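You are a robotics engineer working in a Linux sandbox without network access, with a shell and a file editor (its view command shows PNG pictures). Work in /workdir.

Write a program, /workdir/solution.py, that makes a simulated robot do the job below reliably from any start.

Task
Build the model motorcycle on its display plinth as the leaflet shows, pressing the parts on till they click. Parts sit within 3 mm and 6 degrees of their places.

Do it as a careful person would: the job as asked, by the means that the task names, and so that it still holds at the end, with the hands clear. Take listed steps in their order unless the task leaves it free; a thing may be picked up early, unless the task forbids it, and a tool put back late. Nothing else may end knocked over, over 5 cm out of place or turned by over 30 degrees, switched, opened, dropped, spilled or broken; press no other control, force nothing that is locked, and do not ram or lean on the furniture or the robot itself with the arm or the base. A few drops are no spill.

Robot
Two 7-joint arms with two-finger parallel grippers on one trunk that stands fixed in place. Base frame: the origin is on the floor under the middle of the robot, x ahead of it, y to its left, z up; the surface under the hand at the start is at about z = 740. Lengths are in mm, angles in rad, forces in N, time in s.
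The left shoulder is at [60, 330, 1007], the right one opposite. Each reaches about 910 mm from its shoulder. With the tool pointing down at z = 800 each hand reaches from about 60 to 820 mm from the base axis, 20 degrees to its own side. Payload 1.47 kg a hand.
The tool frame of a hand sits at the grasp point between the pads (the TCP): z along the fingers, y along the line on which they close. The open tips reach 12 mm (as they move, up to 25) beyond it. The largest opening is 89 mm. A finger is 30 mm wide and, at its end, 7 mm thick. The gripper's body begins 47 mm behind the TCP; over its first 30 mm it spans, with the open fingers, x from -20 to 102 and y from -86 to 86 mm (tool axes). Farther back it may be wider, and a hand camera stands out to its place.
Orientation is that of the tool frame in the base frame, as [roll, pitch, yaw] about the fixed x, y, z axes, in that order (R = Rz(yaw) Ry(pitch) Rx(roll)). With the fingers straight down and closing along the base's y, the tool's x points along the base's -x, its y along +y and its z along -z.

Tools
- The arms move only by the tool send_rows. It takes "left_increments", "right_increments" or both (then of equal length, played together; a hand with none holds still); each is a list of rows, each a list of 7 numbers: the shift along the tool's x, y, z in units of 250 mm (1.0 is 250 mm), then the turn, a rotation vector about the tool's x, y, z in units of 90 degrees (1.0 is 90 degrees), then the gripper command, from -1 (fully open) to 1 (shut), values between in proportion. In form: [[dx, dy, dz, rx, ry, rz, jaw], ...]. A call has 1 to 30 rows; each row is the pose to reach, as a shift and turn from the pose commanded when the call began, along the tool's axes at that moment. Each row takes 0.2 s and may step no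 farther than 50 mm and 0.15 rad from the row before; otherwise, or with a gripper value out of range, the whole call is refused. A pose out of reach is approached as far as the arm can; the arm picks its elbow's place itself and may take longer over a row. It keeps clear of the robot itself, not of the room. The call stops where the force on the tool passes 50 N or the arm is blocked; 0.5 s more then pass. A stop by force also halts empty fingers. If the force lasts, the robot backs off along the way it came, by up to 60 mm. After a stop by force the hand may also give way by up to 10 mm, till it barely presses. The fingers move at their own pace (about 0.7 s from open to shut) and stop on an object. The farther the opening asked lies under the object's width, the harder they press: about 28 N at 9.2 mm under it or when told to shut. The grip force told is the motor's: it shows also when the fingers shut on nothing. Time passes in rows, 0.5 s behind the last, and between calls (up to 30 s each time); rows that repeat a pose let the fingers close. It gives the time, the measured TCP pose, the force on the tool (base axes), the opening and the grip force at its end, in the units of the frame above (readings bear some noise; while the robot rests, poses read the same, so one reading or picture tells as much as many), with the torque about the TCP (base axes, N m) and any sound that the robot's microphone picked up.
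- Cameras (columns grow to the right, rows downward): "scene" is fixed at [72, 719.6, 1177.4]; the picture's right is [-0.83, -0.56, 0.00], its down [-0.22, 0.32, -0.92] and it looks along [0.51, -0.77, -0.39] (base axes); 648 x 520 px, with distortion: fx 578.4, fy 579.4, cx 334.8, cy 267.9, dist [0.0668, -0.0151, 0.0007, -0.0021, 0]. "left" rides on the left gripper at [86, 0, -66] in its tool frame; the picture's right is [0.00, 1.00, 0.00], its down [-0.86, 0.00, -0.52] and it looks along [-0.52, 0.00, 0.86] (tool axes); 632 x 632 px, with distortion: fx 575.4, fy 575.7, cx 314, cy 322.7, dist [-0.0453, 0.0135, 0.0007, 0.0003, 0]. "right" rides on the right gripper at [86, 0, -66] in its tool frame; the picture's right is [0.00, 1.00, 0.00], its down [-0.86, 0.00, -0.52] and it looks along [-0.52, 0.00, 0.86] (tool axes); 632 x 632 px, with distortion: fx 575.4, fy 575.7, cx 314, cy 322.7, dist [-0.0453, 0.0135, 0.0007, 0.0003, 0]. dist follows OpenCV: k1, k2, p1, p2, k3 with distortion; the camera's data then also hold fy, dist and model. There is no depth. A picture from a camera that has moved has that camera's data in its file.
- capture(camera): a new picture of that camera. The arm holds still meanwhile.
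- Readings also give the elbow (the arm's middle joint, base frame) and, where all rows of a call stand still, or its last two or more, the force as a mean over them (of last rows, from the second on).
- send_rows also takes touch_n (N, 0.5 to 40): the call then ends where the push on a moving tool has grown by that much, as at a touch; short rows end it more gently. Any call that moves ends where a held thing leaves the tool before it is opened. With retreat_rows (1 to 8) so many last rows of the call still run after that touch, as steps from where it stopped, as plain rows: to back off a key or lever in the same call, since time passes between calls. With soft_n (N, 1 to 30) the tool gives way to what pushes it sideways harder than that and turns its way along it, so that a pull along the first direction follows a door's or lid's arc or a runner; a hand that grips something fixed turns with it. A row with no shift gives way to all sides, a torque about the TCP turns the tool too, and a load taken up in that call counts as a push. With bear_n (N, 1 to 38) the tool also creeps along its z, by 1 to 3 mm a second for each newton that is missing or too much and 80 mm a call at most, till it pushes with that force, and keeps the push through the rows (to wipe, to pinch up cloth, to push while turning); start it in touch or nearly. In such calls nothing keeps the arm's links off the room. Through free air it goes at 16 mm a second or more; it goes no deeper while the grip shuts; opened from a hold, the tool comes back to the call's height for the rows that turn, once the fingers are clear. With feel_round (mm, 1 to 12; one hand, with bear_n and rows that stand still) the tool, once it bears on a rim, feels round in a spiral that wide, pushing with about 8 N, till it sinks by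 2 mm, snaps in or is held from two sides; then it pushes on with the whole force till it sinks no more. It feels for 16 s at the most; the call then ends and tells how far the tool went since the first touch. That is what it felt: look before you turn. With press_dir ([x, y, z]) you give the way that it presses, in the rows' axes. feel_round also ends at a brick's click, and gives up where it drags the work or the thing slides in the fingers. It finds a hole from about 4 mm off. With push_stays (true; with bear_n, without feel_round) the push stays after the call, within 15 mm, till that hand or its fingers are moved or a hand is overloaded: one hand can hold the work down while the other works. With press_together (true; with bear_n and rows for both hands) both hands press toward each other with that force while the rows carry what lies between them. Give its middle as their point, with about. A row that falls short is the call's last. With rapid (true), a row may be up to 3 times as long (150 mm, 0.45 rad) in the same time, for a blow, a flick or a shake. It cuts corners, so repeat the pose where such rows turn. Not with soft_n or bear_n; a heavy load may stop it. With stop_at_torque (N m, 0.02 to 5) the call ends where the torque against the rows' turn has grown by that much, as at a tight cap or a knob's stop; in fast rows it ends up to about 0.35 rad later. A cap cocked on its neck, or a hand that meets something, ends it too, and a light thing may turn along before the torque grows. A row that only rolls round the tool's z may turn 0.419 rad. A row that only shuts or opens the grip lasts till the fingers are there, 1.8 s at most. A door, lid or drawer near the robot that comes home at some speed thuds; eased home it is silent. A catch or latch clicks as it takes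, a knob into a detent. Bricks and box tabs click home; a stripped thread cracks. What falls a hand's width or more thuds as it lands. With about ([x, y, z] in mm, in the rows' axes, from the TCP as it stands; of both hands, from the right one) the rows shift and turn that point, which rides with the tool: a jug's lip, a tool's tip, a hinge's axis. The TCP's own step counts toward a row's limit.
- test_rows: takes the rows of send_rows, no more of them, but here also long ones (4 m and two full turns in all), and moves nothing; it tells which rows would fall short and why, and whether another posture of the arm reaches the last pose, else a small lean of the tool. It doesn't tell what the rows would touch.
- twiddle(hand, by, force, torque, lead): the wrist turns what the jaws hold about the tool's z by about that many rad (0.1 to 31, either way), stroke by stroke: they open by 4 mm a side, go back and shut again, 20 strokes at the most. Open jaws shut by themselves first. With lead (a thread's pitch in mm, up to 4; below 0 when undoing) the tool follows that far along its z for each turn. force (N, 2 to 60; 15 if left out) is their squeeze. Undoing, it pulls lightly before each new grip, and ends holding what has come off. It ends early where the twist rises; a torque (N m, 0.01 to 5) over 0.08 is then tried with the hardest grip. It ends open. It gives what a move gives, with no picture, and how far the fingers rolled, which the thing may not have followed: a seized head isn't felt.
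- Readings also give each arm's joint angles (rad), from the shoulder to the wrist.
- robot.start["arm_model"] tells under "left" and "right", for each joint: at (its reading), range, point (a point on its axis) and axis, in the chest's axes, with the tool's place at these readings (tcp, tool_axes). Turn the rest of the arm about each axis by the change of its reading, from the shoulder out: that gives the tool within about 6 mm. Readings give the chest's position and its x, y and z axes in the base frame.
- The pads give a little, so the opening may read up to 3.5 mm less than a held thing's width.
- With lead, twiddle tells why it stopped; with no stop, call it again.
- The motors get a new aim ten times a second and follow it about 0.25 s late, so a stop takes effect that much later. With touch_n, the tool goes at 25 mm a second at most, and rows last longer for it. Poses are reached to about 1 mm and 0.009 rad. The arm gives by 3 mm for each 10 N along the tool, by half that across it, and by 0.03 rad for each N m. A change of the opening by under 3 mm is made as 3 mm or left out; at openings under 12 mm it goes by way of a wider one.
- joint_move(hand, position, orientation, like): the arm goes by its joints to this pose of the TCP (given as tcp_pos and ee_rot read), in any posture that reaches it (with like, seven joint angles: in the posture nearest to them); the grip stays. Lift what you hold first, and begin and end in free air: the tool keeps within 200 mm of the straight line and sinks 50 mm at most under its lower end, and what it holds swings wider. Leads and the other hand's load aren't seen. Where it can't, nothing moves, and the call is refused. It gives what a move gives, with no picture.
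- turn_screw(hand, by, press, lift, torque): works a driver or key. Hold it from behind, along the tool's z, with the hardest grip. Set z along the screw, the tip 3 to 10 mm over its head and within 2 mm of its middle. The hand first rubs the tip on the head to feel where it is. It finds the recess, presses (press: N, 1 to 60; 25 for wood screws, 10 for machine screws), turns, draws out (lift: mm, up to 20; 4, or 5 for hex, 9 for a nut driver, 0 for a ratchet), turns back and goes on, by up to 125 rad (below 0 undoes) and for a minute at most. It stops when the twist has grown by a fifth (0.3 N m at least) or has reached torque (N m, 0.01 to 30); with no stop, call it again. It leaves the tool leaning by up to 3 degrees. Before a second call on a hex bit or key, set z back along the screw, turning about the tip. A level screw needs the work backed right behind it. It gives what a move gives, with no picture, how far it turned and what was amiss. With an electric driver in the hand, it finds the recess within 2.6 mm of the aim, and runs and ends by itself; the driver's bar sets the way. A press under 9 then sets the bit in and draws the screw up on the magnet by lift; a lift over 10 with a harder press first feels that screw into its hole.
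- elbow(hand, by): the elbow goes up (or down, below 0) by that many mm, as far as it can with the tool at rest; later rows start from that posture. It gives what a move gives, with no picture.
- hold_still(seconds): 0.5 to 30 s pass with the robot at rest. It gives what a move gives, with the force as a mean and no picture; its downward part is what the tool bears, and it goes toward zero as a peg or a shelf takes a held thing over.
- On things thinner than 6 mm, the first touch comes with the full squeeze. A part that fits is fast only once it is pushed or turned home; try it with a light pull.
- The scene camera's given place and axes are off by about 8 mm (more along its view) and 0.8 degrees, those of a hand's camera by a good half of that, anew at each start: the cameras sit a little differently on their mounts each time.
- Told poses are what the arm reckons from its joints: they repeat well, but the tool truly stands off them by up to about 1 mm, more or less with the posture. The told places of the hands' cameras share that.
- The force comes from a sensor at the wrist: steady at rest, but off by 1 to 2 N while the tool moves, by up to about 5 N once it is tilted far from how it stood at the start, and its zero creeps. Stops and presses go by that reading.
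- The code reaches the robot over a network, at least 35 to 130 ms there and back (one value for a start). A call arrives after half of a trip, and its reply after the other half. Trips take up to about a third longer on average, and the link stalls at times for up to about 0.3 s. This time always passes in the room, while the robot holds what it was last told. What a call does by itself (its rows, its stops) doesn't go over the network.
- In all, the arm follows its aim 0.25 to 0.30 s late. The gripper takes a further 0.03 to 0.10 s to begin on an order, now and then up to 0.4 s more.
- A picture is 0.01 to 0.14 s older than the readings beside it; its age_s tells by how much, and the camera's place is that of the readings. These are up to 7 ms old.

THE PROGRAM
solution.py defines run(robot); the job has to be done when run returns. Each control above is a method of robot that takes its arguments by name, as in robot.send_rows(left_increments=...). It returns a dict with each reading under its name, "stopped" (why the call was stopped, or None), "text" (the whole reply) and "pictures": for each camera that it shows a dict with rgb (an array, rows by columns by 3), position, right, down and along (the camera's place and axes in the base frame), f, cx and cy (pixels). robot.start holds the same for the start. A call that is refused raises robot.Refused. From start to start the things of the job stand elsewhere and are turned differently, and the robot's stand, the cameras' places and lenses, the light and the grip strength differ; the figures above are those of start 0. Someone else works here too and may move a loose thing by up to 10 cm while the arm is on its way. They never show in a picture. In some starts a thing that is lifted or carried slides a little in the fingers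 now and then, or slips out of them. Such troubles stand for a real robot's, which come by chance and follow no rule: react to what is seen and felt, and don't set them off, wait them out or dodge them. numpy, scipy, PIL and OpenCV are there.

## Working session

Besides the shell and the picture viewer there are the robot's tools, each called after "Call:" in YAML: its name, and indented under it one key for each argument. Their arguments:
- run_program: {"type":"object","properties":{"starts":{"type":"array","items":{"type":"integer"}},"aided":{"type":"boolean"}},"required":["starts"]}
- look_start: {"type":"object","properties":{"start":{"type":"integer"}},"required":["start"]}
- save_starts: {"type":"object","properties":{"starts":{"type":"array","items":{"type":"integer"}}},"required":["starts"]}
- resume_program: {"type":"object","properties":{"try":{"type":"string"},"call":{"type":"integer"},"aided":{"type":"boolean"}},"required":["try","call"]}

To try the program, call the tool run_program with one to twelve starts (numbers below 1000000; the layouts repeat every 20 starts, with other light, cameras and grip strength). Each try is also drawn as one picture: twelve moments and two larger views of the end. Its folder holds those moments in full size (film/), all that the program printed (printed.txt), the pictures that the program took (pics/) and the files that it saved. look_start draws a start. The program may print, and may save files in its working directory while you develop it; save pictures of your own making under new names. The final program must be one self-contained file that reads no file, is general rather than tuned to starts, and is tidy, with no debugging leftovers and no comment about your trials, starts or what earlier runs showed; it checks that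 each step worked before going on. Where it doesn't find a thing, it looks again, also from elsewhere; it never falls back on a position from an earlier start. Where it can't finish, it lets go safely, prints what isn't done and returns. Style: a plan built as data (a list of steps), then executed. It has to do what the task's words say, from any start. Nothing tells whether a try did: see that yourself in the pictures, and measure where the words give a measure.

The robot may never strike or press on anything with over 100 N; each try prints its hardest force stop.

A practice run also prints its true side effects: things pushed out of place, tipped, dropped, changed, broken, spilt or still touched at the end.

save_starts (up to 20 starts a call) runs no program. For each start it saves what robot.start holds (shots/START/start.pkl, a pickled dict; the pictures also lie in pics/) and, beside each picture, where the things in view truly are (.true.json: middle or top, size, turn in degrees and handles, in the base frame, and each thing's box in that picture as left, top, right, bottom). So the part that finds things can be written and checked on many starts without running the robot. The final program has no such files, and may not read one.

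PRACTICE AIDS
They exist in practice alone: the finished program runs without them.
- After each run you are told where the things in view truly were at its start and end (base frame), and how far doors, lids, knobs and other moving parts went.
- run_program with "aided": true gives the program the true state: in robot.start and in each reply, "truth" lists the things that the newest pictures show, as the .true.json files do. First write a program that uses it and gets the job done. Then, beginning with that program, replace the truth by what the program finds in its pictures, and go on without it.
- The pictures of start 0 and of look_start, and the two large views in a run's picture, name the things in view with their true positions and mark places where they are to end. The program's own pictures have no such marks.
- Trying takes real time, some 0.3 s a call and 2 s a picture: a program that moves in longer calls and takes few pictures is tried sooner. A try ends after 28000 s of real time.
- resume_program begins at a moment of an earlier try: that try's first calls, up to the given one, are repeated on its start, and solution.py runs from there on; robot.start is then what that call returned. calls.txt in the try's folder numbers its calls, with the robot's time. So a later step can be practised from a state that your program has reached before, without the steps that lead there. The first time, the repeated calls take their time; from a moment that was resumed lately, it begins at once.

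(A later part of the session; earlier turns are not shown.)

```bash
cd /workdir; cat src/e_scene.py src/f_plan.py
```

```text
# ---------------------------------------------------------------- the scene

COARSE = ((24, 12), (14, 6), (7, 3), (4, 1.4), (3, 0.8))    # (pixels searched, pixels of doubt) for each round of a fit
FINE = COARSE[2:]
ARM_DOUBT = (0.5, 0.5, 0.5, 0.0012, 0.0012, 0.0012)
SURE, LIKELY, MAYBE, ABSENT = 0.72, 0.52, 0.42, 0.3         # scores of a fit


class Thing:
    """A rigid body. Its pose is in the board's frame, in its base's once it is mounted, or in the tool's while it is held."""

    def __init__(self, name, solids, T, twins=(np.eye(4),)):
        self.name, self.shape, self.pose, self.twins = name, Shape(solids), T, twins
        self.hand = self.base = None
        self.known, self.fast, self.balks, self.picks = True, False, False, []
        self.score = self.seen = self.misses = self.pokes = 0

    @property
    def place(self):
        return self.hand.tool @ self.pose if self.hand else self.base.pose @ self.pose if self.base else self.pose

    @property
    def shown(self):
        return self.known and (not self.base or self.base.known)

    @property
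    def evidence(self):
        return max(0.01, self.score - ABSENT) * np.sqrt(self.seen)

    @property
    def middle(self):
        return apply(self.place, self.shape.middle)

    def turns(self, anyhow):
        """The ways in which the thing may lie: on a flat top, or anyhow."""
        step = np.clip(500 / self.shape.radius, *((14, 22) if anyhow else (2, 12)))
        tilts = [np.eye(4)] + self.shape.rests(self.twins)
        if anyhow:
            z, ups = np.linspace(1, -1, int(41000 / step ** 2)), [Z]
            angle = 2.4 * np.arange(len(z))
            for up in np.c_[np.sqrt(1 - z * z) * np.cos(angle), np.sqrt(1 - z * z) * np.sin(angle), z]:
                if (np.array(self.twins)[:, :3, :3] @ up @ np.transpose(ups)).max() < np.cos(np.radians(0.7 * step)):
                    ups.append(up)
            tilts += [inv(facing(up)) for up in ups]
        return [turn(Z, a) @ T for T in tilts for a in np.arange(0, 360, step)]


def loose(thing, doubt):
    """The freedom of a thing to shift, and to turn about its middle."""
    return shift(apply(thing.pose, thing.shape.middle)), doubt


def camera(view):
    return inv(view.hand.mean_site) @ view.told @ view.error @ view.hand.mount


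class Scene:
    def __init__(self):
        self.board, self.plinth = Thing('board', BOARD, np.eye(4)), Thing('plinth', PLINTH, np.eye(4))
        self.things = [self.board, self.plinth] + [Thing('stand', solids, np.eye(4)) for solids in STANDS]
        self.leaflet = Shape(LEAFLET)
        self.floors = [(Shape(TABLE), np.eye(4)), (self.board.shape, np.eye(4))]

    def in_view(self, view):
        """The known things that may show in a picture, with their poses in the camera's frame."""
        back, shown = inv(camera(view)), {}
        for thing in self.things:
            T = inv(view.hand.mount) @ thing.pose if thing.hand is view.hand else back @ thing.place
            centre = apply(T, thing.shape.middle)
            if thing.shown and np.abs(centre[:2]).max() < 0.6 * centre[2] + 1.2 * thing.shape.radius:
                shown[thing] = T
        return shown

    def covers(self, view, shown):
        fingers = gripper(inv(view.hand.mount), view.width, FINGER_SHADOW)[:2]
        tool, width = view.other
        other = gripper(inv(tool @ view.hand.mount), width, FINGER_SHADOW) if np.linalg.norm(tool[:3, 3]) < 300 else []
        return [(thing.shape, T) for thing, T in shown.items()] + fingers + other

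    def fit(self, views, free, levels=FINE, doubt=ARM_DOUBT, calibrate=False, only=None):
        """Moves the free things, and the cameras a little, till the models' edges lie on those in the pictures.

        free maps a thing to (frame, doubt): how far it may shift and turn along that frame's axes. With calibrate,
        the place of the camera on the hand and that of the board are found too. Each thing gets a score, the
        share of its edges that the pictures bear out, and the number of its edge points that were seen."""
        hand = views[0].hand
        doubts = {**{view: doubt for view in views}, **{thing: d for thing, (_, d) in free.items()}}
        if calibrate:
            doubts.update(site=(20, 20, 10, 0.01, 0.01, 0.05), mount=(6, 6, 8, 0.01, 0.01, 0.01))
        slot = {key: slice(6 * k, 6 * k + 6) for k, key in enumerate(doubts)}
        stiff = np.concatenate(list(doubts.values())).clip(1e-5) ** -2.0
        total = np.zeros(len(stiff))
        for reach, spread in levels:
            found = []
            for view in views:
                shown = self.in_view(view)
                covers, far = self.covers(view, shown), 150 + 2.0 * abs(camera(view)[2, 3])
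                for thing, T in shown.items():
                    if only and thing not in only:
                        continue
                    pick, pixels, normal, slope = view.edges(thing.shape, T, covers, 8 if thing is self.board else 3.5)
                    points = apply(T, thing.shape.points[pick])
                    near = points[:, 2] < far
                    if near.sum() < 4:
                        continue
                    frames = {}
                    if thing in free:
                        frames[thing] = 1, T @ inv(thing.pose) @ free[thing][0]
                    if thing.base in free:
                        frames[thing.base] = 1, inv(camera(view)) @ free[thing.base][0]
                    if thing.hand is not view.hand:
                        frames[view] = -1, inv(view.hand.mount)
                    if calibrate:
                        frames.update(site=(1, inv(camera(view))), mount=(-1, np.eye(4)))
                    J = np.zeros((near.sum(), len(stiff)))
                    for key, (sign, frame) in frames.items():
                        pull = sign * slope[near] @ frame[:3, :3]
                        J[:, slot[key]] = np.c_[pull, np.cross(apply(inv(frame), points[near]), pull)]
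                    found.append((thing, J, *view.steps(pixels[near], normal[near], reach)))
            for thing in only or self.things:
                thing.score, thing.seen = 0.0, 0
            if not found:
                return
            J, where, strength = (np.vstack([entry[k] for entry in found]) for k in (1, 2, 3))
            change = np.zeros(len(stiff))
            for _ in range(6):
                offset, weight = match(where, strength, J @ change, spread)
                weighted = J.T * weight / (4 * spread ** 2 + 1)
                change = np.linalg.solve(weighted @ J + np.diag(stiff), weighted @ offset - stiff * total)
            total += change
            for view in views:
                view.error = view.error @ from_twist(change[slot[view]])
            for thing, (frame, _) in free.items():
                thing.pose = frame @ from_twist(change[slot[thing]]) @ inv(frame) @ thing.pose
            if calibrate:
                hand.site = hand.mean_site = hand.mean_site @ from_twist(change[slot['site']])
                hand.mount = hand.mount @ from_twist(change[slot['mount']])
        weight = match(where, strength, J @ change, 1.2)[1]
        owner = np.concatenate([[id(thing)] * len(rows) for thing, rows, _, _ in found])
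        for thing in {entry[0] for entry in found}:
            mine = owner == id(thing)
            thing.score, thing.seen = weight[mine].sum() / (mine.sum() + 5) / 0.8, mine.sum()

    def search(self, views, shape, starts, half, cell, count=6, frame=np.eye(4)):
        """The likeliest poses of a shape that isn't known yet: one of the starts, shifted by up to half along the frame's axes.

        The edges in each picture are drawn out through a grid of cells, through which the shape's own edges are then slid."""
        hull = shape.vertices[ConvexHull(shape.vertices).vertices]
        corners = np.vstack([(apply(T, hull).min(0), apply(T, hull).max(0)) for T in starts])
        steps = np.round(np.divide(half, cell)).astype(int)
        origin, window = corners.min(0) - steps * cell, 2 * steps + 1
        counts = (np.ptp(corners, axis=0) / cell).astype(int) + window + 1
        layer = origin + np.moveaxis(np.indices([*counts[:2], 1]), 0, -1)[:, :, 0] * cell
        volumes = []
        for view in views:
            back = inv(camera(view)) @ frame
            scale = view.f[0] / max(80, apply(back, corners.mean(0))[2])
            maps = np.round(100 * self.unexplained(view, 0.5 * cell * scale)).astype(np.int8)
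            maps[:, 0, 0] = 0
            volume = np.zeros((8, counts[2], *counts[:2]), np.int8)
            for k in range(counts[2]):
                pixels = view.project(apply(back, layer + k * cell * Z))
                u, v = np.moveaxis(np.where(view.inside(pixels)[..., None], pixels + 0.5, 0).astype(int), -1, 0)
                volume[:, k] = maps[:, v, u]
            volume = np.lib.stride_tricks.sliding_window_view(volume, np.roll(window, 1), (1, 2, 3))
            volumes.append((view, back, np.clip(shape.radius * scale / 8, 4, 20), volume))
        found = []
        for T in starts:
            total = np.zeros(np.roll(window, 1), np.float32)
            for view, back, spacing, volume in volumes:
                pick, _, normal, _ = view.edges(shape, back @ T, [(shape, back @ T)], spacing, -400)
                i, j, k = np.round((apply(T, shape.points[pick]) - origin) / cell - steps).astype(int).T
                total += volume[direction(normal), k, i, j].sum(0, dtype=np.int32) * spacing
            k, i, j = np.unravel_index(total.argmax(), total.shape)
            found.append((total.max(), shift(((i, j, k) - steps) * cell) @ T))
        chosen = []
        for _, T in sorted(found, key=lambda entry: -entry[0])[:40 * count]:
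            if len(chosen) < count and all(shape.clearance(apply(inv(U) @ T, hull)).max() > 1.2 * cell for U in chosen):
                chosen.append(T)
        return chosen

    def unexplained(self, view, slack):
        """The picture's edges as evidence for or against a thing that isn't known yet: none on the edges of known things, little on their faces."""
        weight = np.ones(view.size[::-1], np.float32)
        shown = self.in_view(view)
        covers, maps = self.covers(view, shown), view.ridges(slack) - 0.2
        for k, (shape, T) in enumerate(covers):
            if shape not in (self.board.shape, self.plinth.shape):
                for corners in shape.corners:
                    rim = cv2.convexHull(view.project(apply(T, corners)).astype(np.int32))
                    cv2.fillConvexPoly(weight, rim, 0.4 if k < len(shown) else 0)
        known = np.zeros(maps.shape, np.uint8)
        for shape, T in covers:
            _, pixels, normal, _ = view.edges(shape, T, covers, 2)
            for near in (-1, 0, 1):
                known[(direction(normal) + near) % 8, pixels[:, 1].astype(int), pixels[:, 0].astype(int)] = 1
        disc = np.ones((2 * round(slack) + 7,) * 2, np.uint8)
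        return maps * weight * [1 - cv2.dilate(mask, disc) for mask in known]

    def credible(self, thing, views, maps):
        """Whether a thing can be where it seems: resting on something, inside nothing, and with edges of its own."""
        body, others = [(thing.shape, thing.pose)], self.obstacles(thing)
        points = apply(thing.pose, thing.shape.cloud)
        if (gap(body, self.floors) < -3.5 or gap(body, self.floors + others) > 3.5 or thing.middle[1] > 160
                or sum((shape.clearance(apply(inv(T), points), 2) < -2.5).mean() for shape, T in others) > 0.04):
            return False
        own = []
        for view, evidence in zip(views, maps):
            covers = self.covers(view, self.in_view(view))
            _, pixels, normal, _ = view.edges(thing.shape, inv(camera(view)) @ thing.pose, covers)
            own += list(evidence[direction(normal), pixels[:, 1].astype(int), pixels[:, 0].astype(int)] != 0)
        return sum(own) > 20 + 0.25 * len(own)

    def heights(self, margin):
        """A map of the highest thing within the margin, in cells of 4 mm, from -800 to 800 mm."""
        grid = np.zeros((400, 400), np.float32)
        grid[:, 232:] = 90
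        grid[95:305] = np.maximum(grid[95:305], np.clip((np.arange(400) * 4 - 800 - 130) * 336 / 180, 0, 330))
        for thing in self.things[1:]:
            if thing.known and not thing.hand:
                points = apply(thing.place, thing.shape.cloud)
                np.maximum.at(grid, tuple(np.clip(points[:, :2] / 4 + 200, 0, 399).astype(int).T), points[:, 2])
        return cv2.dilate(grid, cv2.getStructuringElement(cv2.MORPH_ELLIPSE, (2 * int(margin / 4) + 1,) * 2))

    def lifts(self, bodies, poses, margin=14, lowest=0):
        """By how much the bodies, carried to each of the poses, have to be raised to just pass over everything."""
        cloud = np.vstack([apply(T, shape.cloud[::3]) for shape, T in bodies])
        points = np.array([apply(T, cloud) for T in poses])
        i, j = np.moveaxis(np.clip(points[..., :2] / 4 + 200, 0, 399).astype(int), -1, 0)
        return (self.heights(margin)[i, j].clip(lowest) - points[..., 2]).max(1)

    def obstacles(self, but=None):
        things = [thing for thing in self.things[1:] if thing.shown and thing is not but and not thing.hand]
        return [(thing.shape, thing.place) for thing in things] + [(self.leaflet, np.eye(4))]


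# ---------------------------------------------------------------- the plan

Grip = namedtuple('Grip', 'tool width opening cost')
Press = namedtuple('Press', 'point yaw steadied', defaults=[False])
Step = namedtuple('Step', 'name solids laid seat depth grips press twins way', defaults=[None, (np.eye(4),), Z])
Step.__doc__ = """One part: its model, where the kit lays it on the board, its seat on the plinth, how deep its pegs go in,
how to hold it, where to press it if it has a clip, the turns that leave it the same, and the side that it comes in from."""


def grips(tips, width, across=Y, spare=14, leans=(0, 8, 15, 30), beyond=0):
    """Ways to hold an upright part from above with the fingertips at or beyond a point, closing along across."""
    x = np.cross(across, -Z)
    T = shift(tips) @ facing(np.cross(x, across), x)
    rise = 0.26 if tips[2] < 10 else 0      # mm for each degree of lean, to keep the fingers' corners off the ground
    return [Grip(shift(0, 0, rise * lean) @ T @ turn(Y, tilt) @ turn(Z, flip) @ shift(0, 0, beyond - tip(width)),
                 width, width + spare, 6 * lean + flip / 9)
            for lean in leans if rise * lean < 5 for tilt in sorted({lean, -lean}) for flip in (0, 180)]


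@lru_cache
def pinches(shape):
    """All ways to take a shape between the pads that don't let it twist out of them."""
    cell, found = 1.5, []
    axis = np.arange(-np.ceil(shape.radius / cell) - 14, np.ceil(shape.radius / cell) + 15) * cell
    centre, pad = (len(axis) // 2,) * 2, np.ones((36, 23))
    ramps = [np.float32(slope * ramp) for slope in (0.25, -0.25) for ramp in (axis[None], axis[:, None])]

    def between_pads(near, far):
        return cv2.erode(near, pad, anchor=(11, 34)), cv2.dilate(far, pad, anchor=(11, 34))

    for closing in [np.eye(4)] + [turn(Y, a) @ turn(Z, 90) for a in range(0, 180, 30)]:
        depths = shape.depths(shift(shape.middle) @ closing, axis)
        for angle in range(0, 360, 15):
            spin = cv2.getRotationMatrix2D(centre, -angle, 1)
            near, far = (cv2.warpAffine(depth, spin, depth.shape, flags=cv2.INTER_NEAREST, borderMode=cv2.BORDER_REPLICATE)
                         for depth in depths)
            low, high = between_pads(near, far)
            rocked = [0.97 * np.diff(between_pads(near + ramp, far + ramp), axis=0)[0] - (high - low) for ramp in ramps]
            firm = cv2.dilate(far - near, np.r_[np.ones((10, 13)), np.zeros((3, 13))].astype(np.uint8), anchor=(6, 12))
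            steady, broad = np.min(rocked, 0) > -0.4, np.mean(rocked, 0)
            for i, j in 3 * np.argwhere((steady & (firm > high - low - 1) & (firm > 2.5) & (firm < 70))[::3, ::3]):
                width, tips = float(firm[i, j]), np.array([axis[j], (low[i, j] + high[i, j]) / 2, axis[i]])
                tool = shift(shape.middle) @ closing @ turn(Y, angle) @ shift(tips - tip(width) * Z)
                found.append(Grip(tool, width, width + 12, np.linalg.norm(tips - 10 * Z) + 100 / width + 20 / (1 + broad[i, j])))
    return sorted(found, key=lambda grip: grip.cost)


def clear_of(shape, grip):
    """Whether the open gripper gets round a shape for this hold."""
    return all(gap(gripper(grip.tool @ shift(0, 0, -back), grip.opening), [(shape, np.eye(4))], 4) > 1.5 for back in (0, 20))


def side_by_side(first, second):
    """Whether two hands can have these holds at once, and each come and go."""
    if first.tool[:3, 2] @ second.tool[:3, 2] > 0.2:
        return False
    return all(gap(gripper(stays.tool, stays.width), gripper(goes.tool @ shift(0, 0, -back), width), 4) > 2.5
               for stays, goes in ((first, second), (second, first))
               for back, width in ((0, goes.width), (0, goes.opening), (20, goes.opening)))


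HALF_TURN = (np.eye(4), turn(Z, 180))
SPIN = tuple(turn(Z, a) for a in range(0, 360, 15))
ROLL = tuple(about((0, 0, 53.2), turn(Y, a)) @ T for T in HALF_TURN for a in range(0, 360, 15))

ROUND_GRIPS = grips((0, 0, 16), 27.6, leans=(0, 8, 15)) + grips((0, 0, 21), 27.6, leans=(30, 45, 58, 66, 75), beyond=3)

PLAN = [
    Step('wide wheel', WIDE_WHEEL, (-320, 60), shift(-136, 0, 16), 20, grips((0, 0, 78), 29), twins=ROLL),
    Step('frame', FRAME, (-111.8, -120), shift(-29.8, 0, 36), 13, grips((-38, 0, 42), 47.6), Press((21.8, 0, 4), 0)),
    Step('engine', ENGINE, (95.8, -120), shift(-7.2, 0, 40), 10, grips((12, 1, 8), 46), Press((17, 0, 42), 90)),
    Step('rear cylinder', CYLINDER, (185, -110), shift(-4.65, 0, 78.5) @ turn(Y, -22.5), 13, ROUND_GRIPS, twins=SPIN),
    Step('front cylinder', CYLINDER, (185, -172), shift(24.35, 0, 78.5) @ turn(Y, 22.5), 13, ROUND_GRIPS, twins=SPIN),
    Step('exhaust', EXHAUST, (-91.1, -213.4), shift(-42.1, -36.4, 40), 6,
         grips((8.1, -2, 29), 5.8, (0.96, -0.248, -0.133)), Press((-16, -8, 25.7), 90)),
    Step('backbone', BACKBONE, (338.15, -85), shift(10.85, 0, 100), 6, grips((14, 0, 25), 14, spare=10), Press((12, 0, 38), 0)),
    Step('fender', FENDER, (-324.65, -55), shift(-134.65, 0, 77), 6, grips((8, 0, 38.5), 36), Press((8, 0, 54), 90)),
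    Step('saddle', SADDLE, (-378.7, -150), shift(-66, 0, 118.7), 6, grips((-8, 0, 1.5), 50), Press((8, 0, 12.3), 0)),
    Step('tank', TANK, (84, -205), shift(22.5, 0, 138), 6, grips((8, 0, 1.5), 55), Press((2, 0, 27), 0)),
    Step('narrow wheel', NARROW_WHEEL, (320, 60), shift(136, 0, 16), 20, grips((0, 0, 78), 23.2), twins=ROLL, way=(0.3, 0, 1)),
    Step('fork', FORK, (350.2, -13), shift(125.2, 0, 58), 10, grips((-40, 0, 95), 46), Press((-55, 0, 113), 90, True)),
    Step('lamp', LAMP, (269.5, -185), shift(112.5, 0, 132), 6, grips((6, 0, 18), 28), Press((6, 0, 41.8), 90, True)),
    Step('handlebar', HANDLEBAR, (384.7, -180), shift(82.6, 0, 163), 6,
         grips((0.3, 0, 9.5), 10.4, X, spare=10), Press((0, 0, 23.8), 180, True)),
    Step('right pannier', PANNIER, (-375, -213), shift(-140, -40, 80), 6, grips((0, -5, 12), 56.8, -X), twins=HALF_TURN),
    Step('left pannier', PANNIER, (-280, -213), shift(-140, 40, 80), 6, grips((0, 5, 12), 56.8, X), twins=HALF_TURN),
    Step('pillion pad', PAD, (-280, -150), shift(-127, 0, 131), 6, grips((0, 0, 1.5), 32), twins=HALF_TURN),
]
```

```bash
cd /workdir; cat src/g_job.py
```

```text
# ---------------------------------------------------------------- moving about and looking

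BOARD_TOP = 746
LAID_DOUBT = (3, 3, 0.2, 0.003, 0.003, 0.05)
LOOSE_DOUBT = (6, 6, 6, 0.15, 0.15, 0.15)
PLINTH_DOUBT = (1.5, 1.5, 0.05, 0.0005, 0.0005, 0.005)
SEATED_DOUBT = (1.5, 1.5, 1, 0.02, 0.02, 0.02)


class Bench:
    """The two hands over the board: how they get about, and how they find things."""

    def __init__(self, robot):
        self.link, self.scene = Link(robot), Scene()
        self.hands = self.left, self.right = Hand(self.link, 'left'), Hand(self.link, 'right')
        self.left.other, self.right.other = self.right, self.left
        self.parts = {step.name: Thing(step.name, step.solids, shift(*step.laid, 0), step.twins) for step in PLAN}
        self.scene.things += self.parts.values()

    # ------------------------------------------------------------ getting about

    def route(self, hand, goal):
        """A path that leads over everything to the goal, or above it; None if the arm can't go it."""
        start, other = hand.tool, hand.other.bodies(hand.other.tool)
        lowest = 20 if all(thing.known for thing in self.scene.things) else 115
        joints = hand.follow(line(start, goal), hand.read('joint angles'))
        extras = sorted((0, 360, -360), key=lambda extra: abs(extra + (0 if joints is None else hand.spin * np.degrees(joints[6]))))
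        for clear, extra in product((30, 15) if hand.load else (15,), extras):
            direct = [start] + line(start, goal, 10, extra)
            need = (self.scene.lifts(hand.bodies(np.eye(4)), direct, 14, lowest) + clear).clip(0)
            lift = (need - 6 * np.abs(np.subtract.outer(*[np.arange(len(need))] * 2))).max(1)
            raised = [shift(0, 0, h) @ T for h, T in zip(lift, direct)]
            path = line(start, raised[0]) if lift[0] > 1 else []
            for T, after in zip(raised[1:], raised[2:] + [None]):
                if after is None or len(line(path[-1] if path else start, after, 45)) > 1:
                    path.append(T)
            path += line(raised[-1], shift(0, 0, need[-1]) @ goal, 25)
            if all(gap(hand.bodies(T), other) > 10 for T in path) and hand.can_go(path):
                return path
        return None

    def travel(self, hand, goal):
        """Goes to the goal, or as far above it as things demand: straight, or by way of an easy posture."""
        easy = inv(hand.site) @ shift(400, hand.sign * 300, BOARD_TOP + 280) @ facing(-Z, X)
        for detour in (None, easy, pose(goal[:3, :3], easy[:3, 3]), 'by the joints'):
            if detour is not None: log('swing', hand.side, tw(goal), isinstance(detour, str))  #dev
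            if isinstance(detour, str):
                hand.unwind(easy)
            elif detour is not None:
                self.take_route(hand, detour)
            if self.take_route(hand, goal):
                return
        raise Trouble(f'the {hand.side} hand does not get to where it is needed')

    def take_route(self, hand, goal):
        path = self.route(hand, goal)
        if path and 'force' in (hand.send(path) or ''):
            raise Trouble(f'the {hand.side} hand met something on its way')
        return bool(path) and near(hand.tool, path[-1], 4, 4)

    def approach(self, hand, goal, back):
        """Goes from above to the goal, the last stretch along the tool and feeling its way."""
        if hand.go(goal @ shift(0, 0, -back), 18) or hand.go(goal, 5, touch_n=6) and apart(hand.tool, goal)[0] > 2.5:
            raise Trouble(f'the {hand.side} hand touched something too early')

    def withdraw(self, hand, back=55):
        hand.go(hand.tool @ shift(0, 0, -back), 15)

    def park(self, hand):
        """Takes a hand out of the other's way, with its fingers down."""
        if hand.sign * hand.told[1, 3] < 400 or hand.tool[2, 3] < 230:
            spot = apply(inv(hand.site), (360, hand.sign * 440, BOARD_TOP + 260))
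            self.travel(hand, shift(spot) @ facing(-Z, hand.tool[:3, 0] + 0.5 * Y))

    def aim(self, hand, point, distance, R):
        """The tool's pose, turned as R, from which the camera looks at a point."""
        return shift(point - apply(R @ hand.mount, (0, 0, distance))) @ R

    # ------------------------------------------------------------ looking

    def look(self, hand, free, view=None):
        """Takes a picture, fits the free things to it and corrects the hand's idea of its own place."""
        view, things = view or hand.view(), self.scene.things
        self.scene.fit([view], {}, COARSE[1:])
        self.scene.fit([view], free, COARSE[1:], only=[thing for thing in things if thing in free or thing.base in free])
        hand.site = view.told @ inv(camera(view) @ inv(hand.mount))
        return view

    def views_of(self, point, distance, count=3):
        """Pictures of a point from several sides."""
        hand = min(self.hands, key=lambda hand: np.linalg.norm(point - hand.shoulder) + 300 * bool(hand.load))
        self.park(hand.other)
        if not hand.load:
            hand.set_jaw(OPEN)
        views, yaw = [], np.degrees(np.arctan2(-hand.tool[1, 0], -hand.tool[0, 0]))
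        for by, lean in ((0, 25), (0, -10), (80, 10), (-80, 10), (140, 0), (-140, 0), (70, 30), (-70, 30), (180, 25), (0, 40)):
            R = turn(Z, yaw + by) @ turn(Y, lean) @ DOWN
            goals = [self.aim(hand, point, distance + farther, R) for farther in range(0, 200, 20)]
            lifts = self.scene.lifts(hand.bodies(np.eye(4)), goals) + 15
            if len(views) < count and self.take_route(hand, goals[lifts.clip(0).argmin()]):
                views.append(hand.view())
        if views:
            self.scene.fit(views, {})
        return views

    def find_board(self, hand):
        """Finds the plinth, and by it the board: in the first picture, or else from other places."""
        scene = self.scene
        for spot in (None, (380, 100), (380, -60), (460, 220), (300, 100)):
            if spot:
                hand.other.go(inv(hand.other.site) @ shift(340, -hand.sign * 440, BOARD_TOP + 330) @ DOWN)
                hand.go(inv(hand.site) @ shift(spot[0], hand.sign * spot[1], BOARD_TOP + 330) @ DOWN)
            view = hand.view(None if spot else self.link.robot.start['pictures'][hand.side])
            for thing in scene.things:
                thing.known = False
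            starts = [shift(570, 0, BOARD_TOP) @ turn(Z, a) for a in range(-120, -59, 2)]
            hand.site = hand.mean_site = scene.search([view], scene.plinth.shape, starts, (200, 320, 0), 3)[0]
            for thing in scene.things:
                thing.known = True
            scene.fit([view], {}, COARSE, calibrate=True, only=scene.things[:2])
            log('board', hand.side, spot, tw(hand.site), scene.plinth.score, scene.plinth.seen, scene.board.score)  #dev
            if scene.plinth.score > MAYBE:
                return view
            hand.site, hand.mean_site, hand.mount = np.eye(4), np.eye(4), hand.told_mount
        raise Trouble('the plinth is not to be seen')

    def calibrate(self, hand, view):
        """Looks at the hand's half of the board from several sides, to learn how the camera sits and what is where."""
        scene, views = self.scene, [view]
        centre = hand.shoulder[0].clip(-170, 170)
        for x, yaw, lean in ((centre, 90, 30), (-hand.sign * 330, 90, 0), (centre, 180, 0), (-hand.sign * 330, 240, 20), (centre, 270, 0)):
            goal = self.aim(hand, np.array([x, -75, 20]), 300, turn(Z, 90 + hand.sign * yaw) @ turn(Y, lean) @ DOWN)
            while not self.take_route(hand, goal) and apart(goal, hand.tool)[0] > 30:
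                goal = shift(30 * unit(hand.tool[:3, 3] - goal[:3, 3])) @ goal
            views.append(hand.view())
            scene.fit(views, {}, COARSE[1:], calibrate=True, only=scene.things[:2])
        scene.fit(views, {part: loose(part, (0.5, 0.5, 0.1, 0.001, 0.001, 0.01)) for part in self.parts.values()}, calibrate=True)
        log('cal', hand.side, tw(inv(hand.told_mount) @ hand.mount), tw(hand.site))  #dev
        return views

    def survey(self):
        first = [self.find_board(hand) for hand in self.hands]
        views = []
        for hand, view in reversed(list(zip(self.hands, first))):
            self.park(hand.other)
            views += self.calibrate(hand, view)
        self.scene.fit(views, {}, FINE[-1:])
        log('survey', {p.name: round(float(p.score), 2) for p in self.parts.values() if p.score < 0.7}); save(self, 'cal', views)  #dev
        for part in self.parts.values():
            part.known = part.score > LIKELY

    def notice_missing(self, things):
        """Checks that the last picture showed those of the things that it should have shown."""
        missing = [thing for thing in things if thing.seen > 40 and thing.score < ABSENT and not thing.hand and not thing.fast]
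        for thing in missing:
            thing.pose, thing.base, thing.known = thing.place, None, False
        if missing:
            raise Trouble(f'the {missing[0].name} is no longer where it was')

    def best_fit(self, views, thing, starts, freedom, odds=lambda: 1):
        """Fits a thing from several starting poses and keeps the best, weighted by its odds (0 to 1); returns its merit."""
        best, only = (0, 0, 0, thing.pose), [other for other in self.scene.things if thing in (other, other.base)]
        fins = [shift(0, 0, 2.66 * k) for k in (-2, -1, 1, 2)] if 'fins' in thing.shape.paints else []
        thing.known = True
        for k, T in enumerate(starts + fins):
            thing.pose, levels = (T, COARSE) if k < len(starts) else (best[3] @ T, FINE)
            self.scene.fit(views, {thing: freedom()}, levels, doubt=np.zeros(6), only=only)
            if thing.evidence > best[0] and (merit := thing.evidence * odds()) > best[0]:
                best = merit, thing.score, thing.seen, thing.pose
        merit, thing.score, thing.seen, thing.pose = best
        return merit

    def recognise(self, views, thing, spot, half, anyhow):
        """Puts a thing where it fits the pictures best, within half of the spot; returns its score."""
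        scene, shape, thing.known = self.scene, thing.shape, False
        rise = scene.heights(half + shape.radius / 2)[tuple((spot[:2] / 4 + 200).astype(int))].clip(10, 170) / 2 if anyhow else 0
        starts = [shift(*(spot - apply(T, shape.middle))[:2], rise - 3 - apply(T, shape.vertices)[:, 2].min()) @ T
                  for T in thing.turns(anyhow) if thing is not scene.plinth or T[2, 2] > 0.999]
        cell = max(half / 40, 2, shape.radius / 12 if anyhow else min(4, shape.radius / 25))
        found = scene.search(views, shape, starts, (half, half, max(rise, 3)), cell, 30 if anyhow else 12)
        maps = [scene.unexplained(view, 1) for view in views]
        self.best_fit(views, thing, found, lambda: loose(thing, LOOSE_DOUBT),
                      lambda: scene.credible(thing, views, maps) * (1 if thing.pose[2, 2] > 0.99 else 0.93))
        log('recognise', thing.name, half, anyhow, len(starts), thing.score, thing.middle, thing.pose[2, :3])  #dev
        thing.known = thing.score > MAYBE
        return thing.score

    def locate(self, thing):
        """Looks for a thing that isn't where it was: first about there, then farther and farther away. A find is checked from near."""
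        last = thing.middle * [1, 1, 0]
        spots = [last] + sorted(map(np.array, product(range(-480, 481, 240), (-180, 50), [0])), key=lambda spot: np.linalg.norm(spot - last))
        best = LIKELY, None
        for spot, ways in [(last, (False, True))] + [(spot, [anyhow]) for anyhow in (False, True) for spot in spots[1:]]:
            views = self.views_of(spot + 20 * Z, 340)
            save(self, 'locate ' + thing.name, views)  #dev
            for anyhow in ways:
                if len(views) > 1 and self.recognise(views, thing, spot, 140, anyhow) > MAYBE:
                    find = thing.middle
                    close = self.views_of(find, 140 + 1.4 * thing.shape.radius) or views
                    save(self, 'close ' + thing.name, close)  #dev
                    for in_any_way in (False, True):
                        if self.recognise(close, thing, find, 14, in_any_way) > SURE:
                            shot(self, close[0], 'found ' + thing.name, [thing])  #dev
                            return
                        best = max(best, (thing.score, thing.pose), key=lambda entry: entry[0])
                thing.known = False
            if best[1] is not None and (best[0] > LIKELY + 0.1 or spot is spots[-1]):
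                thing.pose, thing.known = best[1], True
                log('recognised at last', best[0])  #dev
                return
        raise Stuck(f'the {thing.name} is nowhere to be seen')
```

```bash
cd /workdir; cat src/h_job.py
```

```text
# ---------------------------------------------------------------- the job

BETWEEN_PADS = shift(0, 0, 15)
HELD_DOUBT = (0.4, 0.3, 0.3, 0.006, 0.006, 0.008)
SLID_DOUBT = (4, 0.7, 4, 0.1, 0.15, 0.1)
FIRM_PRESS, LIGHT_PRESS, STEADYING = 45, 9, 24     # N


class Job(Bench):
    """Fetches the parts, turns them upright where they have fallen, and mounts them."""

    def __init__(self, robot):
        super().__init__(robot)
        self.doubts = []

    def seat(self, step):
        return self.scene.plinth.pose @ step.seat

    # ------------------------------------------------------------ choosing a hold

    def room(self, place, grip, part):
        """How much room the gripper has when it takes a part at this place, and on its way there."""
        T, others = place @ grip.tool, self.scene.obstacles(part)
        if min(gap(gripper(T, width), self.scene.floors) for width in grip[1:3]) < 0.5:
            return -9
        least = gap(gripper(T, grip.width), others)
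        for U in (T, T @ shift(0, 0, -18), T @ shift(0, 0, -40), shift(0, 0, 40) @ T @ shift(0, 0, -40)):
            if least > -2:
                least = min(least, gap(gripper(U, grip.opening), others))
        return least

    def mounts(self, hand, step, grip, spare=10):
        """Whether a hand can mount a part that it holds like this."""
        seat = self.seat(step)
        return (slant(grip.tool) < 35 and self.room(seat, grip, self.parts[step.name]) > 0.2 * spare - 1.5
                and hand.reaches(seat @ grip.tool, spare))

    def holds(self, hand, step):
        """The holds with which a hand can mount a part: (the turn that relabels it, the hold after that, the same hold before)."""
        for spare in (10, 3):
            fit = [grip for grip in step.grips if self.mounts(hand, step, grip, spare)]
            if fit:
                break
        costs = [grip.cost + hand.strain(self.seat(step) @ grip.tool, spare) - 30 * spare for grip in fit]
        return [(twin, grip, grip._replace(tool=twin @ grip.tool, cost=cost)) for grip, cost in zip(fit, costs) for twin in step.twins]

    def choose(self, step):
        """The hand and hold to pick a part up with: if possible, those to mount it with."""
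        part = self.parts[step.name]
        stretch = {hand: max(np.linalg.norm(point - hand.shoulder) for point in (part.middle, self.seat(step)[:3, 3])) for hand in self.hands}
        hands, holds = sorted(self.hands, key=stretch.get), {hand: self.holds(hand, step) for hand in self.hands}
        direct = [(same.cost + 3 * slant(part.pose @ same.tool) + apart(part.pose @ twin, np.eye(4))[1] / 9 + stretch[hand], hand, twin, grip)
                  for hand in hands for twin, grip, same in holds[hand] if slant(part.pose @ same.tool) < 35]
        best = np.inf,
        for cost, hand, twin, grip in sorted(direct, key=lambda entry: entry[0]):
            if cost < best[0] and self.room(part.pose @ twin, grip, part) > 0.5:
                cost += hand.strain(part.pose @ twin @ grip.tool) / 2
                best = (cost, hand, twin, grip) if cost < best[0] else best
        if best[0] < np.inf:
            _, hand, twin, grip = best
            part.pose = part.pose @ twin
            return hand, grip
        options = sorted((grip for grip in pinches(part.shape) if slant(part.pose @ grip.tool) < 42),
                         key=lambda grip: grip.cost + 0.7 * slant(part.pose @ grip.tool) + 30 * self.tried(part, grip))
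        fallback = []
        for grip in options[:1500]:
            if self.room(part.pose, grip, part) > 2 and clear_of(part.shape, grip):
                hand = next((hand for hand in hands if hand.reaches(part.pose @ grip.tool)), None)
                if hand and any(side_by_side(grip, same) for _, _, same in holds[hand.other] or holds[hand]):
                    return hand, grip
                fallback += [(hand, grip)] if hand else []
                if len(fallback) > 40:
                    break
        if not fallback:
            raise Trouble(f'there is no way to take the {part.name}')
        return fallback[0]

    def tried(self, part, grip):
        """How often the part has been picked up about like this."""
        return sum(np.all(np.less(apart(T, grip.tool), (12, 25))) for T in part.picks)

    # ------------------------------------------------------------ picking up

    def fetch(self, step):
        part = self.parts[step.name]
        hand, grip = self.choose(step)
        self.park(hand.other)
        hand.set_jaw(grip.opening)
        self.travel(hand, part.pose @ grip.tool @ shift(0, 0, -60))
        before = part.pose
        view = self.look(hand, {part: loose(part, LAID_DOUBT if part.pose[2, 2] > 0.99999 else SEATED_DOUBT)})
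        log('laid', hand.side, 'cost', grip.cost, tw(inv(before) @ part.pose), part.score); shot(self, view, step.name + ' laid', [part])  #dev
        if part.score < MAYBE or not near(before @ shift(part.shape.middle), part.pose @ shift(part.shape.middle), 4, 6):
            part.pose, part.known = before, False
            raise Trouble(f'the {part.name} is not where it seemed to be')
        self.notice_missing(self.parts.values())
        part.picks.append(grip.tool)
        self.grasp(hand, part, grip)
        hand.go(shift(0, 0, 25) @ hand.tool, 9)
        self.look_at_load(hand, {})

    def grasp(self, hand, part, grip):
        T = part.place @ grip.tool
        self.approach(hand, T, np.clip(tip(grip.width) + 6 - apply(inv(grip.tool), part.shape.vertices)[:, 2].min(), 15, 30))
        hand.spread(0)
        log('grasped', hand.width, grip.width, hand.read('finger_force'), tw(inv(T) @ hand.tool))  #dev
        if not max(grip.width - 4, 1.2) < hand.width < grip.width + 3:
            hand.spread(grip.opening)
            raise Trouble(f'the fingers missed the {part.name}')
        hand.take(part)

    def look_at_load(self, hand, free, thorough=False):
        """Finds out how the held part sits in the fingers: about as before, or else slid and turned."""
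        part = hand.load
        before = part.pose
        view = self.look(hand, {part: (BETWEEN_PADS, HELD_DOUBT), **free})
        if part.score < SURE or thorough or not near(before, part.pose, 1.5, 1.5):
            held, score, step = part.pose, part.score, np.clip(200 / part.shape.radius, 2.5, 8)
            starts = [shift(0, 0, 10) @ BETWEEN_PADS @ turn(axis, a) @ inv(BETWEEN_PADS) @ before
                      for axis, most in ((Y, 80), (X, 24), (Z, 24)) for a in np.arange(-most, most + 1, step)]
            part.known = False
            found = self.scene.search([view], part.shape, starts, (18, 3, 24), 1.5, 10, hand.tool)
            if self.best_fit([view], part, [held] + found, lambda: (BETWEEN_PADS, SLID_DOUBT)) < score + 0.07:
                part.pose = held
            log('slid?', score, part.score, tw(inv(BETWEEN_PADS) @ part.pose @ inv(before) @ BETWEEN_PADS))  #dev
            self.look(hand, {part: (BETWEEN_PADS, np.divide(HELD_DOUBT, 5)), **free}, view)
        log('inhand', tw(part.pose @ inv(before)), part.score, 'plinth', tw(self.scene.plinth.pose)[[0, 1, 5]], self.scene.plinth.score); shot(self, view, part.name)  #dev
        if part.score < MAYBE:
            part.pose = before
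            self.put_down(hand)
            raise Trouble(f'it is not clear how the {part.name} sat in the fingers')

    def put_down(self, hand):
        """Lays what the hand holds on a free spot of the board."""
        bodies, places = hand.bodies(np.eye(4)), []
        for yaw in (0, 90):
            T = turn(Z, yaw) @ facing(-Z, hand.tool[:3, 0])
            low = min(apply(T @ U, shape.vertices)[:, 2].min() for shape, U in bodies)
            middle = apply(T @ hand.load.pose, hand.load.shape.middle)
            places += [shift(x - middle[0], y - middle[1], -low) @ T for x in range(-380, 381, 20) for y in range(-170, 51, 20)]
        costs = sum(weight * self.scene.lifts(bodies, places, margin).clip(0, 8) for weight, margin in ((400, 8), (60, 20), (25, 40)))
        costs += [sum(apart(T, hand.tool)) for T in places]
        goal = next(places[k] for k in np.argsort(costs) if hand.reaches(places[k]))
        self.travel(hand, goal)
        hand.go(shift(0, 0, -15) @ goal, 5, touch_n=3)
        self.release(hand).known = False

    def release(self, hand, spare=12):
        part = hand.let_go()
        hand.spread(hand.width + spare)
        self.withdraw(hand)
        return part

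    # ------------------------------------------------------------ from hand to hand

    def hold_of(self, hand):
        return Grip(inv(hand.load.pose), hand.width, hand.width + 9, 0)

    def next_holds(self, step, giver):
        """Holds for the other hand: first those to mount the part with, then those that let the giver take it back to that end."""
        part, taker, held = giver.load, giver.other, self.hold_of(giver)
        final = {hand: self.holds(hand, step) for hand in self.hands}
        for twin, grip, same in sorted(final[taker], key=lambda hold: hold[2].cost + 20 * hold[2].tool[:3, 2] @ held.tool[:3, 2]):
            if side_by_side(held, same):
                yield twin, grip
        for any_will_do in (False, True):
            for grip in pinches(part.shape)[::3]:
                if (side_by_side(held, grip) and clear_of(part.shape, grip)
                        and (any_will_do or any(side_by_side(grip, same) for _, _, same in final[giver]))):
                    yield np.eye(4), grip

    def meeting(self, giver, grip):
        """A place for the giver's part at which the other hand can take it with this hold, or None."""
        part, holds = giver.load, {giver: self.hold_of(giver), giver.other: grip}
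        left, right = (holds[hand].tool for hand in self.hands)
        frame = shift((left + right)[:3, 3] / 2) @ facing((left - right)[:3, 2], (left + right)[:3, 2])
        bodies = [(part.shape, np.eye(4))] + [body for hold in holds.values() for back in (0, 100)
                                              for body in gripper(hold.tool @ shift(0, 0, -back), hold.opening)]
        for forward, sideways in ((20, 0), (50, 0), (-10, 0), (20, 25), (20, -25), (90, 0), (180, 0), (270, 0)):
            place = (inv(giver.site) @ shift(440, 0, BOARD_TOP + 150) @ turn(X, sideways) @ turn(Y, -forward)
                     @ facing(-Y, -Z) @ inv(frame))
            place = shift(0, 0, max(0, 35 + self.scene.lifts(bodies, [place])[0])) @ place
            if all(slant(place @ hold.tool) < 100 and hand.reaches(place @ hold.tool) for hand, hold in holds.items()):
                return place
        return None

    def hand_over(self, step, giver):
        part, taker = giver.load, giver.other
        self.look_at_load(giver, {})
        plans = ((twin, grip, self.meeting(giver, grip._replace(tool=twin @ grip.tool))) for twin, grip in self.next_holds(step, giver))
        twin, grip, place = next((plan for plan in plans if plan[2] is not None), (None,) * 3)
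        if place is None:
            self.put_down(giver)
            raise Trouble(f'the other hand cannot take the {part.name}')
        part.pose, place = part.pose @ twin, place @ twin
        log('handover', giver.side, 'cost', grip.cost, grip.width, tw(place @ grip.tool), tw(place @ inv(part.pose)))  #dev
        taker.set_jaw(grip.opening + 10)
        self.park(taker)
        self.travel(giver, place @ inv(part.pose))
        self.travel(taker, shift(taker.site[1, :3] * taker.sign * 60) @ part.place @ grip.tool @ shift(0, 0, -170))
        for back in (110, 55):
            taker.go(part.place @ grip.tool @ shift(0, 0, -back), 25)
            before = part.pose  #dev
            view = self.look(taker, {part: loose(part, (2, 2, 2, 0.03, 0.03, 0.03))})
            log('offered', tw(inv(before) @ part.pose), part.score); shot(self, view, part.name + ' offered')  #dev
        if part.score < LIKELY:
            raise Trouble(f'the {part.name} is not offered as it should be')
        taker.set_jaw(grip.opening)
        self.grasp(taker, part, grip)
        self.release(giver, 9)
        giver.go(shift(giver.site[1, :3] * giver.sign * 60) @ giver.tool @ shift(0, 0, -120))
        self.park(giver)

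    # ------------------------------------------------------------ mounting

    def press(self, hand, down, zero, limit):
        """Brings the push along down to the limit in steps, without pushing sideways. It ends early at the sound of a clip."""
        heard, start = len(self.link.sounds), hand.tool[:3, 3]
        outward = unit(np.cross(down, np.cross(start - hand.shoulder, down)))
        for _ in range(14):
            force = hand.force - zero
            push = -force @ down
            log('   push', limit, force, (hand.tool[:3, 3] - start) @ down)  #dev
            if limit and (push > limit - 2 or len(self.link.sounds) > heard or (hand.tool[:3, 3] - start) @ down > (6 if limit > LIGHT_PRESS else 16)):
                break
            if not limit and push < 4:
                break
            move = min(limit - push, 8 if push < 15 else 6) * (0.55 * down - 0.11 * outward) + 0.2 * (force + push * down)
            hand.send([shift(move * share) @ hand.tool for share in (0.6, 1)])
        return self.link.sounds[heard:]

    def over_seat(self, hand, step, height):
        seat = self.seat(step)
        return seat @ shift(np.multiply(step.way, height)) @ inv(hand.load.pose)

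    def align(self, hand, step, missed):
        """Brings the held part to just over its pegs."""
        plinth, clear = self.scene.plinth, step.depth + (10 if step.depth < 10 else 4)
        self.travel(hand, self.over_seat(hand, step, 35))
        for k in range(5):
            self.look_at_load(hand, {plinth: loose(plinth, PLINTH_DOUBT)}, missed)
            self.check_plinth()
            goal = self.over_seat(hand, step, clear)
            log('at', tw(inv(self.seat(step)) @ hand.load.place))  #dev
            if k and near(hand.tool, goal, 2.5, 2.5):
                break
            if not self.mounts(hand, step, self.hold_of(hand), 0):
                raise Trouble(f'the {step.name} has slid too far in the fingers')
            aside = to_twist(inv(self.seat(step) @ shift(np.multiply(step.way, 25))) @ hand.load.place)
            if np.linalg.norm(aside[:2]) > 12 or np.linalg.norm(aside[3:]) > 0.07:
                self.travel(hand, self.over_seat(hand, step, 35))
            if hand.go(goal, 14):
                raise Trouble(f'the {step.name} met something on its way down')
        hand.go(self.over_seat(hand, step, step.depth + 2), 8)

    def insert(self, hand, step, missed):
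        """Lowers the part onto its pegs and presses it as far as the grip allows."""
        part, down = hand.load, -self.seat(step)[:3, 2]
        zero, heard = hand.force, len(self.link.sounds)

        def offset():
            log('height', tw(inv(self.seat(step)) @ part.place), hand.force - zero)  #dev
            return (inv(self.seat(step)) @ part.place)[:3, 3]

        offset()  #dev
        hand.send(line(hand.tool, self.over_seat(hand, step, 0), 4) + [shift(3 * down) @ self.over_seat(hand, step, 0)], touch_n=4)
        if offset()[2] > 1.5 or not step.press:
            self.press(hand, down, zero, LIGHT_PRESS)
        for limit in (LIGHT_PRESS + 3, LIGHT_PRESS + 6):
            if 2.8 < offset()[2] < min(step.depth - 1, 12):
                self.press(hand, down, zero, limit)
        if missed and offset()[2] > 3.2:
            self.press(hand, down, zero, 0)
            hand.send([hand.tool] * 3, bear_n=10, feel_round=2.5, press_dir=(down @ hand.tool[:3, :3]).tolist())
        if np.any(offset() * np.r_[np.sign(offset()[:2]), 1] > 3.2) and len(self.link.sounds) == heard:
            hand.go(shift(-20 * down) @ hand.tool, 8)
            part.misses += 1
            raise Trouble(f'the {step.name} missed its pegs')
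        if step.press and not step.press.steadied and len(self.link.sounds) == heard:
            self.press(hand, down, zero, float(hand.read('finger_force')))
        self.press(hand, down, zero, 0)
        self.release(hand, step.grips[0].opening - step.grips[0].width)
        part.pose, part.base = step.seat, self.scene.plinth
        part.fast = self.link.sounds[heard:].count('snap') > self.link.sounds[heard:].count('pop')

    def check_plinth(self):
        """Checks that the last picture showed the plinth, and what is on it, in place."""
        plinth = self.scene.plinth
        things = [thing for thing in self.scene.things if plinth in (thing, thing.base)]
        if sum(thing.score * thing.seen for thing in things) < MAYBE * sum(thing.seen for thing in things):
            plinth.known = False
            raise Trouble('the plinth is no longer where it was')
        self.notice_missing(things[1:])

    def inspect(self, hand, step):
        """Makes sure by sight that a part sits in its place."""
        part, plinth = self.parts[step.name], self.scene.plinth
        view = self.look(hand, {part: loose(part, SEATED_DOUBT), plinth: loose(plinth, PLINTH_DOUBT)})
        log('after', tw(inv(step.seat) @ part.pose), part.score, 'plinth', tw(plinth.pose)[[0, 1, 5]]); shot(self, view, step.name + ' after', [part])  #dev
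        if not part.fast and (part.score < LIKELY or not self.sits(step)):
            part.pose, part.base, part.known = part.place, None, False
            raise Trouble(f'the {step.name} does not sit in its place')
        part.pose = step.seat

    def sits(self, step):
        """Whether a part was last seen on its pegs; one with a clip may still stand a little high and askew."""
        part = self.parts[step.name]
        middle = shift(part.shape.middle)
        return any(near(self.seat(step) @ middle, part.place @ twin @ middle, *((4.5, 9) if step.press else (2.8, 9 if len(step.twins) > 2 else 6)))
                   for twin in step.twins)

    def touch(self, hand, step):
        """Sets the shut fingertips on the spot where a part is pressed; returns the force reading in free air."""
        spot = self.seat(step) @ shift(step.press.point)
        back = unit(np.cross(Z, hand.shoulder - spot[:3, 3]))
        poses = [about(spot[:3, 3], turn(back, lean)) @ spot @ turn(Z, step.press.yaw + flip) @ DOWN @ shift(0, 0, -tip(0))
                 for lean, flip in product((0, 12, 24), (0, 180))]
        for T in sorted(poses, key=lambda T: 20 * slant(T) + hand.strain(T)):
            if (gap(gripper(T @ shift(0, 0, -6), 0), self.scene.obstacles()) > 1 and hand.reaches(T)
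                    and gap(gripper(T, 0), hand.other.bodies(hand.other.tool)) > 10):
                hand.spread(0)
                self.travel(hand, T @ shift(0, 0, -30))
                self.approach(hand, T @ shift(0, 0, -5), 15)
                zero = hand.force
                if not hand.go(T @ shift(0, 0, 5), 3, touch_n=4):
                    raise Trouble(f'the fingertips did not find the {step.name}')
                log('touch', tw(inv(T) @ hand.tool))  #dev
                return zero
        raise Trouble(f'the {step.name} cannot be reached to press it')

    def steady(self, hand):
        """Holds the saddle down, so that a push far out at the front doesn't lever the frame off the plinth."""
        self.touch(hand, next(step for step in PLAN if step.name == 'saddle')._replace(press=Press((-10, 0, 12.3), 90)))
        way = -Z - 0.2 * unit((hand.tool[:3, 3] - hand.shoulder) * [1, 1, 0])
        hand.send([hand.tool] * 6, bear_n=STEADYING, push_stays=True, press_dir=(way @ hand.tool[:3, :3]).tolist())
        log('steady', hand.force)  #dev

    def poke(self, step):
        """Presses a part with the fingertips, as hard as a clip may need; tells whether one clicked."""
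        spot = apply(self.seat(step), step.press.point)
        hand = self.right if step.press.steadied else min(self.hands, key=lambda hand: np.linalg.norm(spot - hand.shoulder))
        self.park(hand.other)
        zero = self.touch(hand, step)
        if step.press.steadied:
            self.steady(hand.other)
        sounds = self.press(hand, -Z, zero, FIRM_PRESS)
        self.withdraw(hand, 70)
        if step.press.steadied:
            self.withdraw(hand.other, 70)
        return 'snap' in sounds

    def click_home(self, step):
        part = self.parts[step.name]
        part.fast = self.poke(step)
        part.pokes += 1
        if not part.fast:
            part.pose, part.base, part.known = part.place, None, False
            raise Trouble(f'the {step.name} has not clicked')

    def mend_clip(self):
        """After a clip has sprung open: presses the parts again, from the top down, till it takes."""
        for step in reversed(PLAN):
            with suppress(Trouble):
                if self.parts[step.name].fast and self.poke(step):
                    return
        self.doubts.append('a clip sprang open and was not heard to take again')

    # ------------------------------------------------------------ step by step

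    def to_do(self):
        return [step for step, part in zip(PLAN, self.parts.values())
                if not part.base or step.press and not part.fast and part.pokes < 3]

    def carry_out(self, step):
        part = self.parts[step.name]
        for hand in self.hands:
            if hand.load and hand.load is not part:
                self.put_down(hand)
        if not part.base:
            if part.hand and part.misses == 4:
                part.misses += 1
                self.put_down(part.hand)
                return
            if not part.hand:
                self.fetch(step)
            for _ in range(3):
                if not self.mounts(part.hand, step, self.hold_of(part.hand), 0):
                    self.hand_over(step, part.hand)
            hand = part.hand
            self.park(hand.other)
            self.align(hand, step, part.misses > 0)
            self.insert(hand, step, part.misses > 0)
            self.inspect(hand, step)
        if step.press and not part.fast:
            self.click_home(step)

    def find_missing(self):
        """Finds what isn't known; a part that turns out to be on its pegs counts as put there."""
        for thing in sorted(self.scene.things, key=lambda thing: -thing.shape.radius):
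            if not thing.known:
                self.locate(thing)
        for step, part in zip(PLAN, self.parts.values()):
            if not part.hand and not part.base and self.sits(step):
                part.pose, part.base = step.seat, self.scene.plinth

    def recover(self):
        """Gets the hands into free air after something has gone wrong."""
        for hand in sorted(self.hands, key=lambda hand: bool(hand.load)):
            if gap(hand.bodies(hand.tool), self.scene.obstacles() + self.scene.floors + hand.other.bodies(hand.other.tool)) < 10:
                with suppress(Trouble):
                    self.withdraw(hand)

    def build(self):
        setbacks = Counter()
        while self.to_do():
            try:
                self.find_missing()
                for step in self.to_do()[:1]:
                    log('#####', step.name, setbacks[step.name])  #dev
                    self.carry_out(step)
                    save(self, step.name)  #dev
            except Trouble as trouble:
                log('TROUBLE', trouble)  #dev
                self.recover()
                setbacks.update(step.name for step in self.to_do()[:1])
                if max(setbacks.values(), default=0) > 9:
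                    raise Stuck(trouble) from trouble
            if self.link.sounds[-1:] == ['pop']:
                self.link.sounds.append('')
                self.mend_clip()

    def finish(self):
        """Lets go of everything and takes the hands away."""
        for hand in sorted(self.hands, key=lambda hand: bool(hand.load)):
            with suppress(Trouble):
                if hand.load:
                    self.put_down(hand)
                self.park(hand)


def run(robot):
    robot = Spy(robot)  #dev
    job = Job(robot)
    try:
        job.survey()
        job.build()
    except (Trouble, Stuck) as trouble:
        job.doubts.append(str(trouble))
    job.finish()
    job.doubts += [f'the {step.name} is not on' if not part.base else f'the {step.name} was not heard to click'
                   for step, part in zip(PLAN, job.parts.values()) if not part.base or step.press and not part.fast]
    print('Not done: ' + '; '.join(job.doubts) if job.doubts else 'The motorcycle is built.')
```

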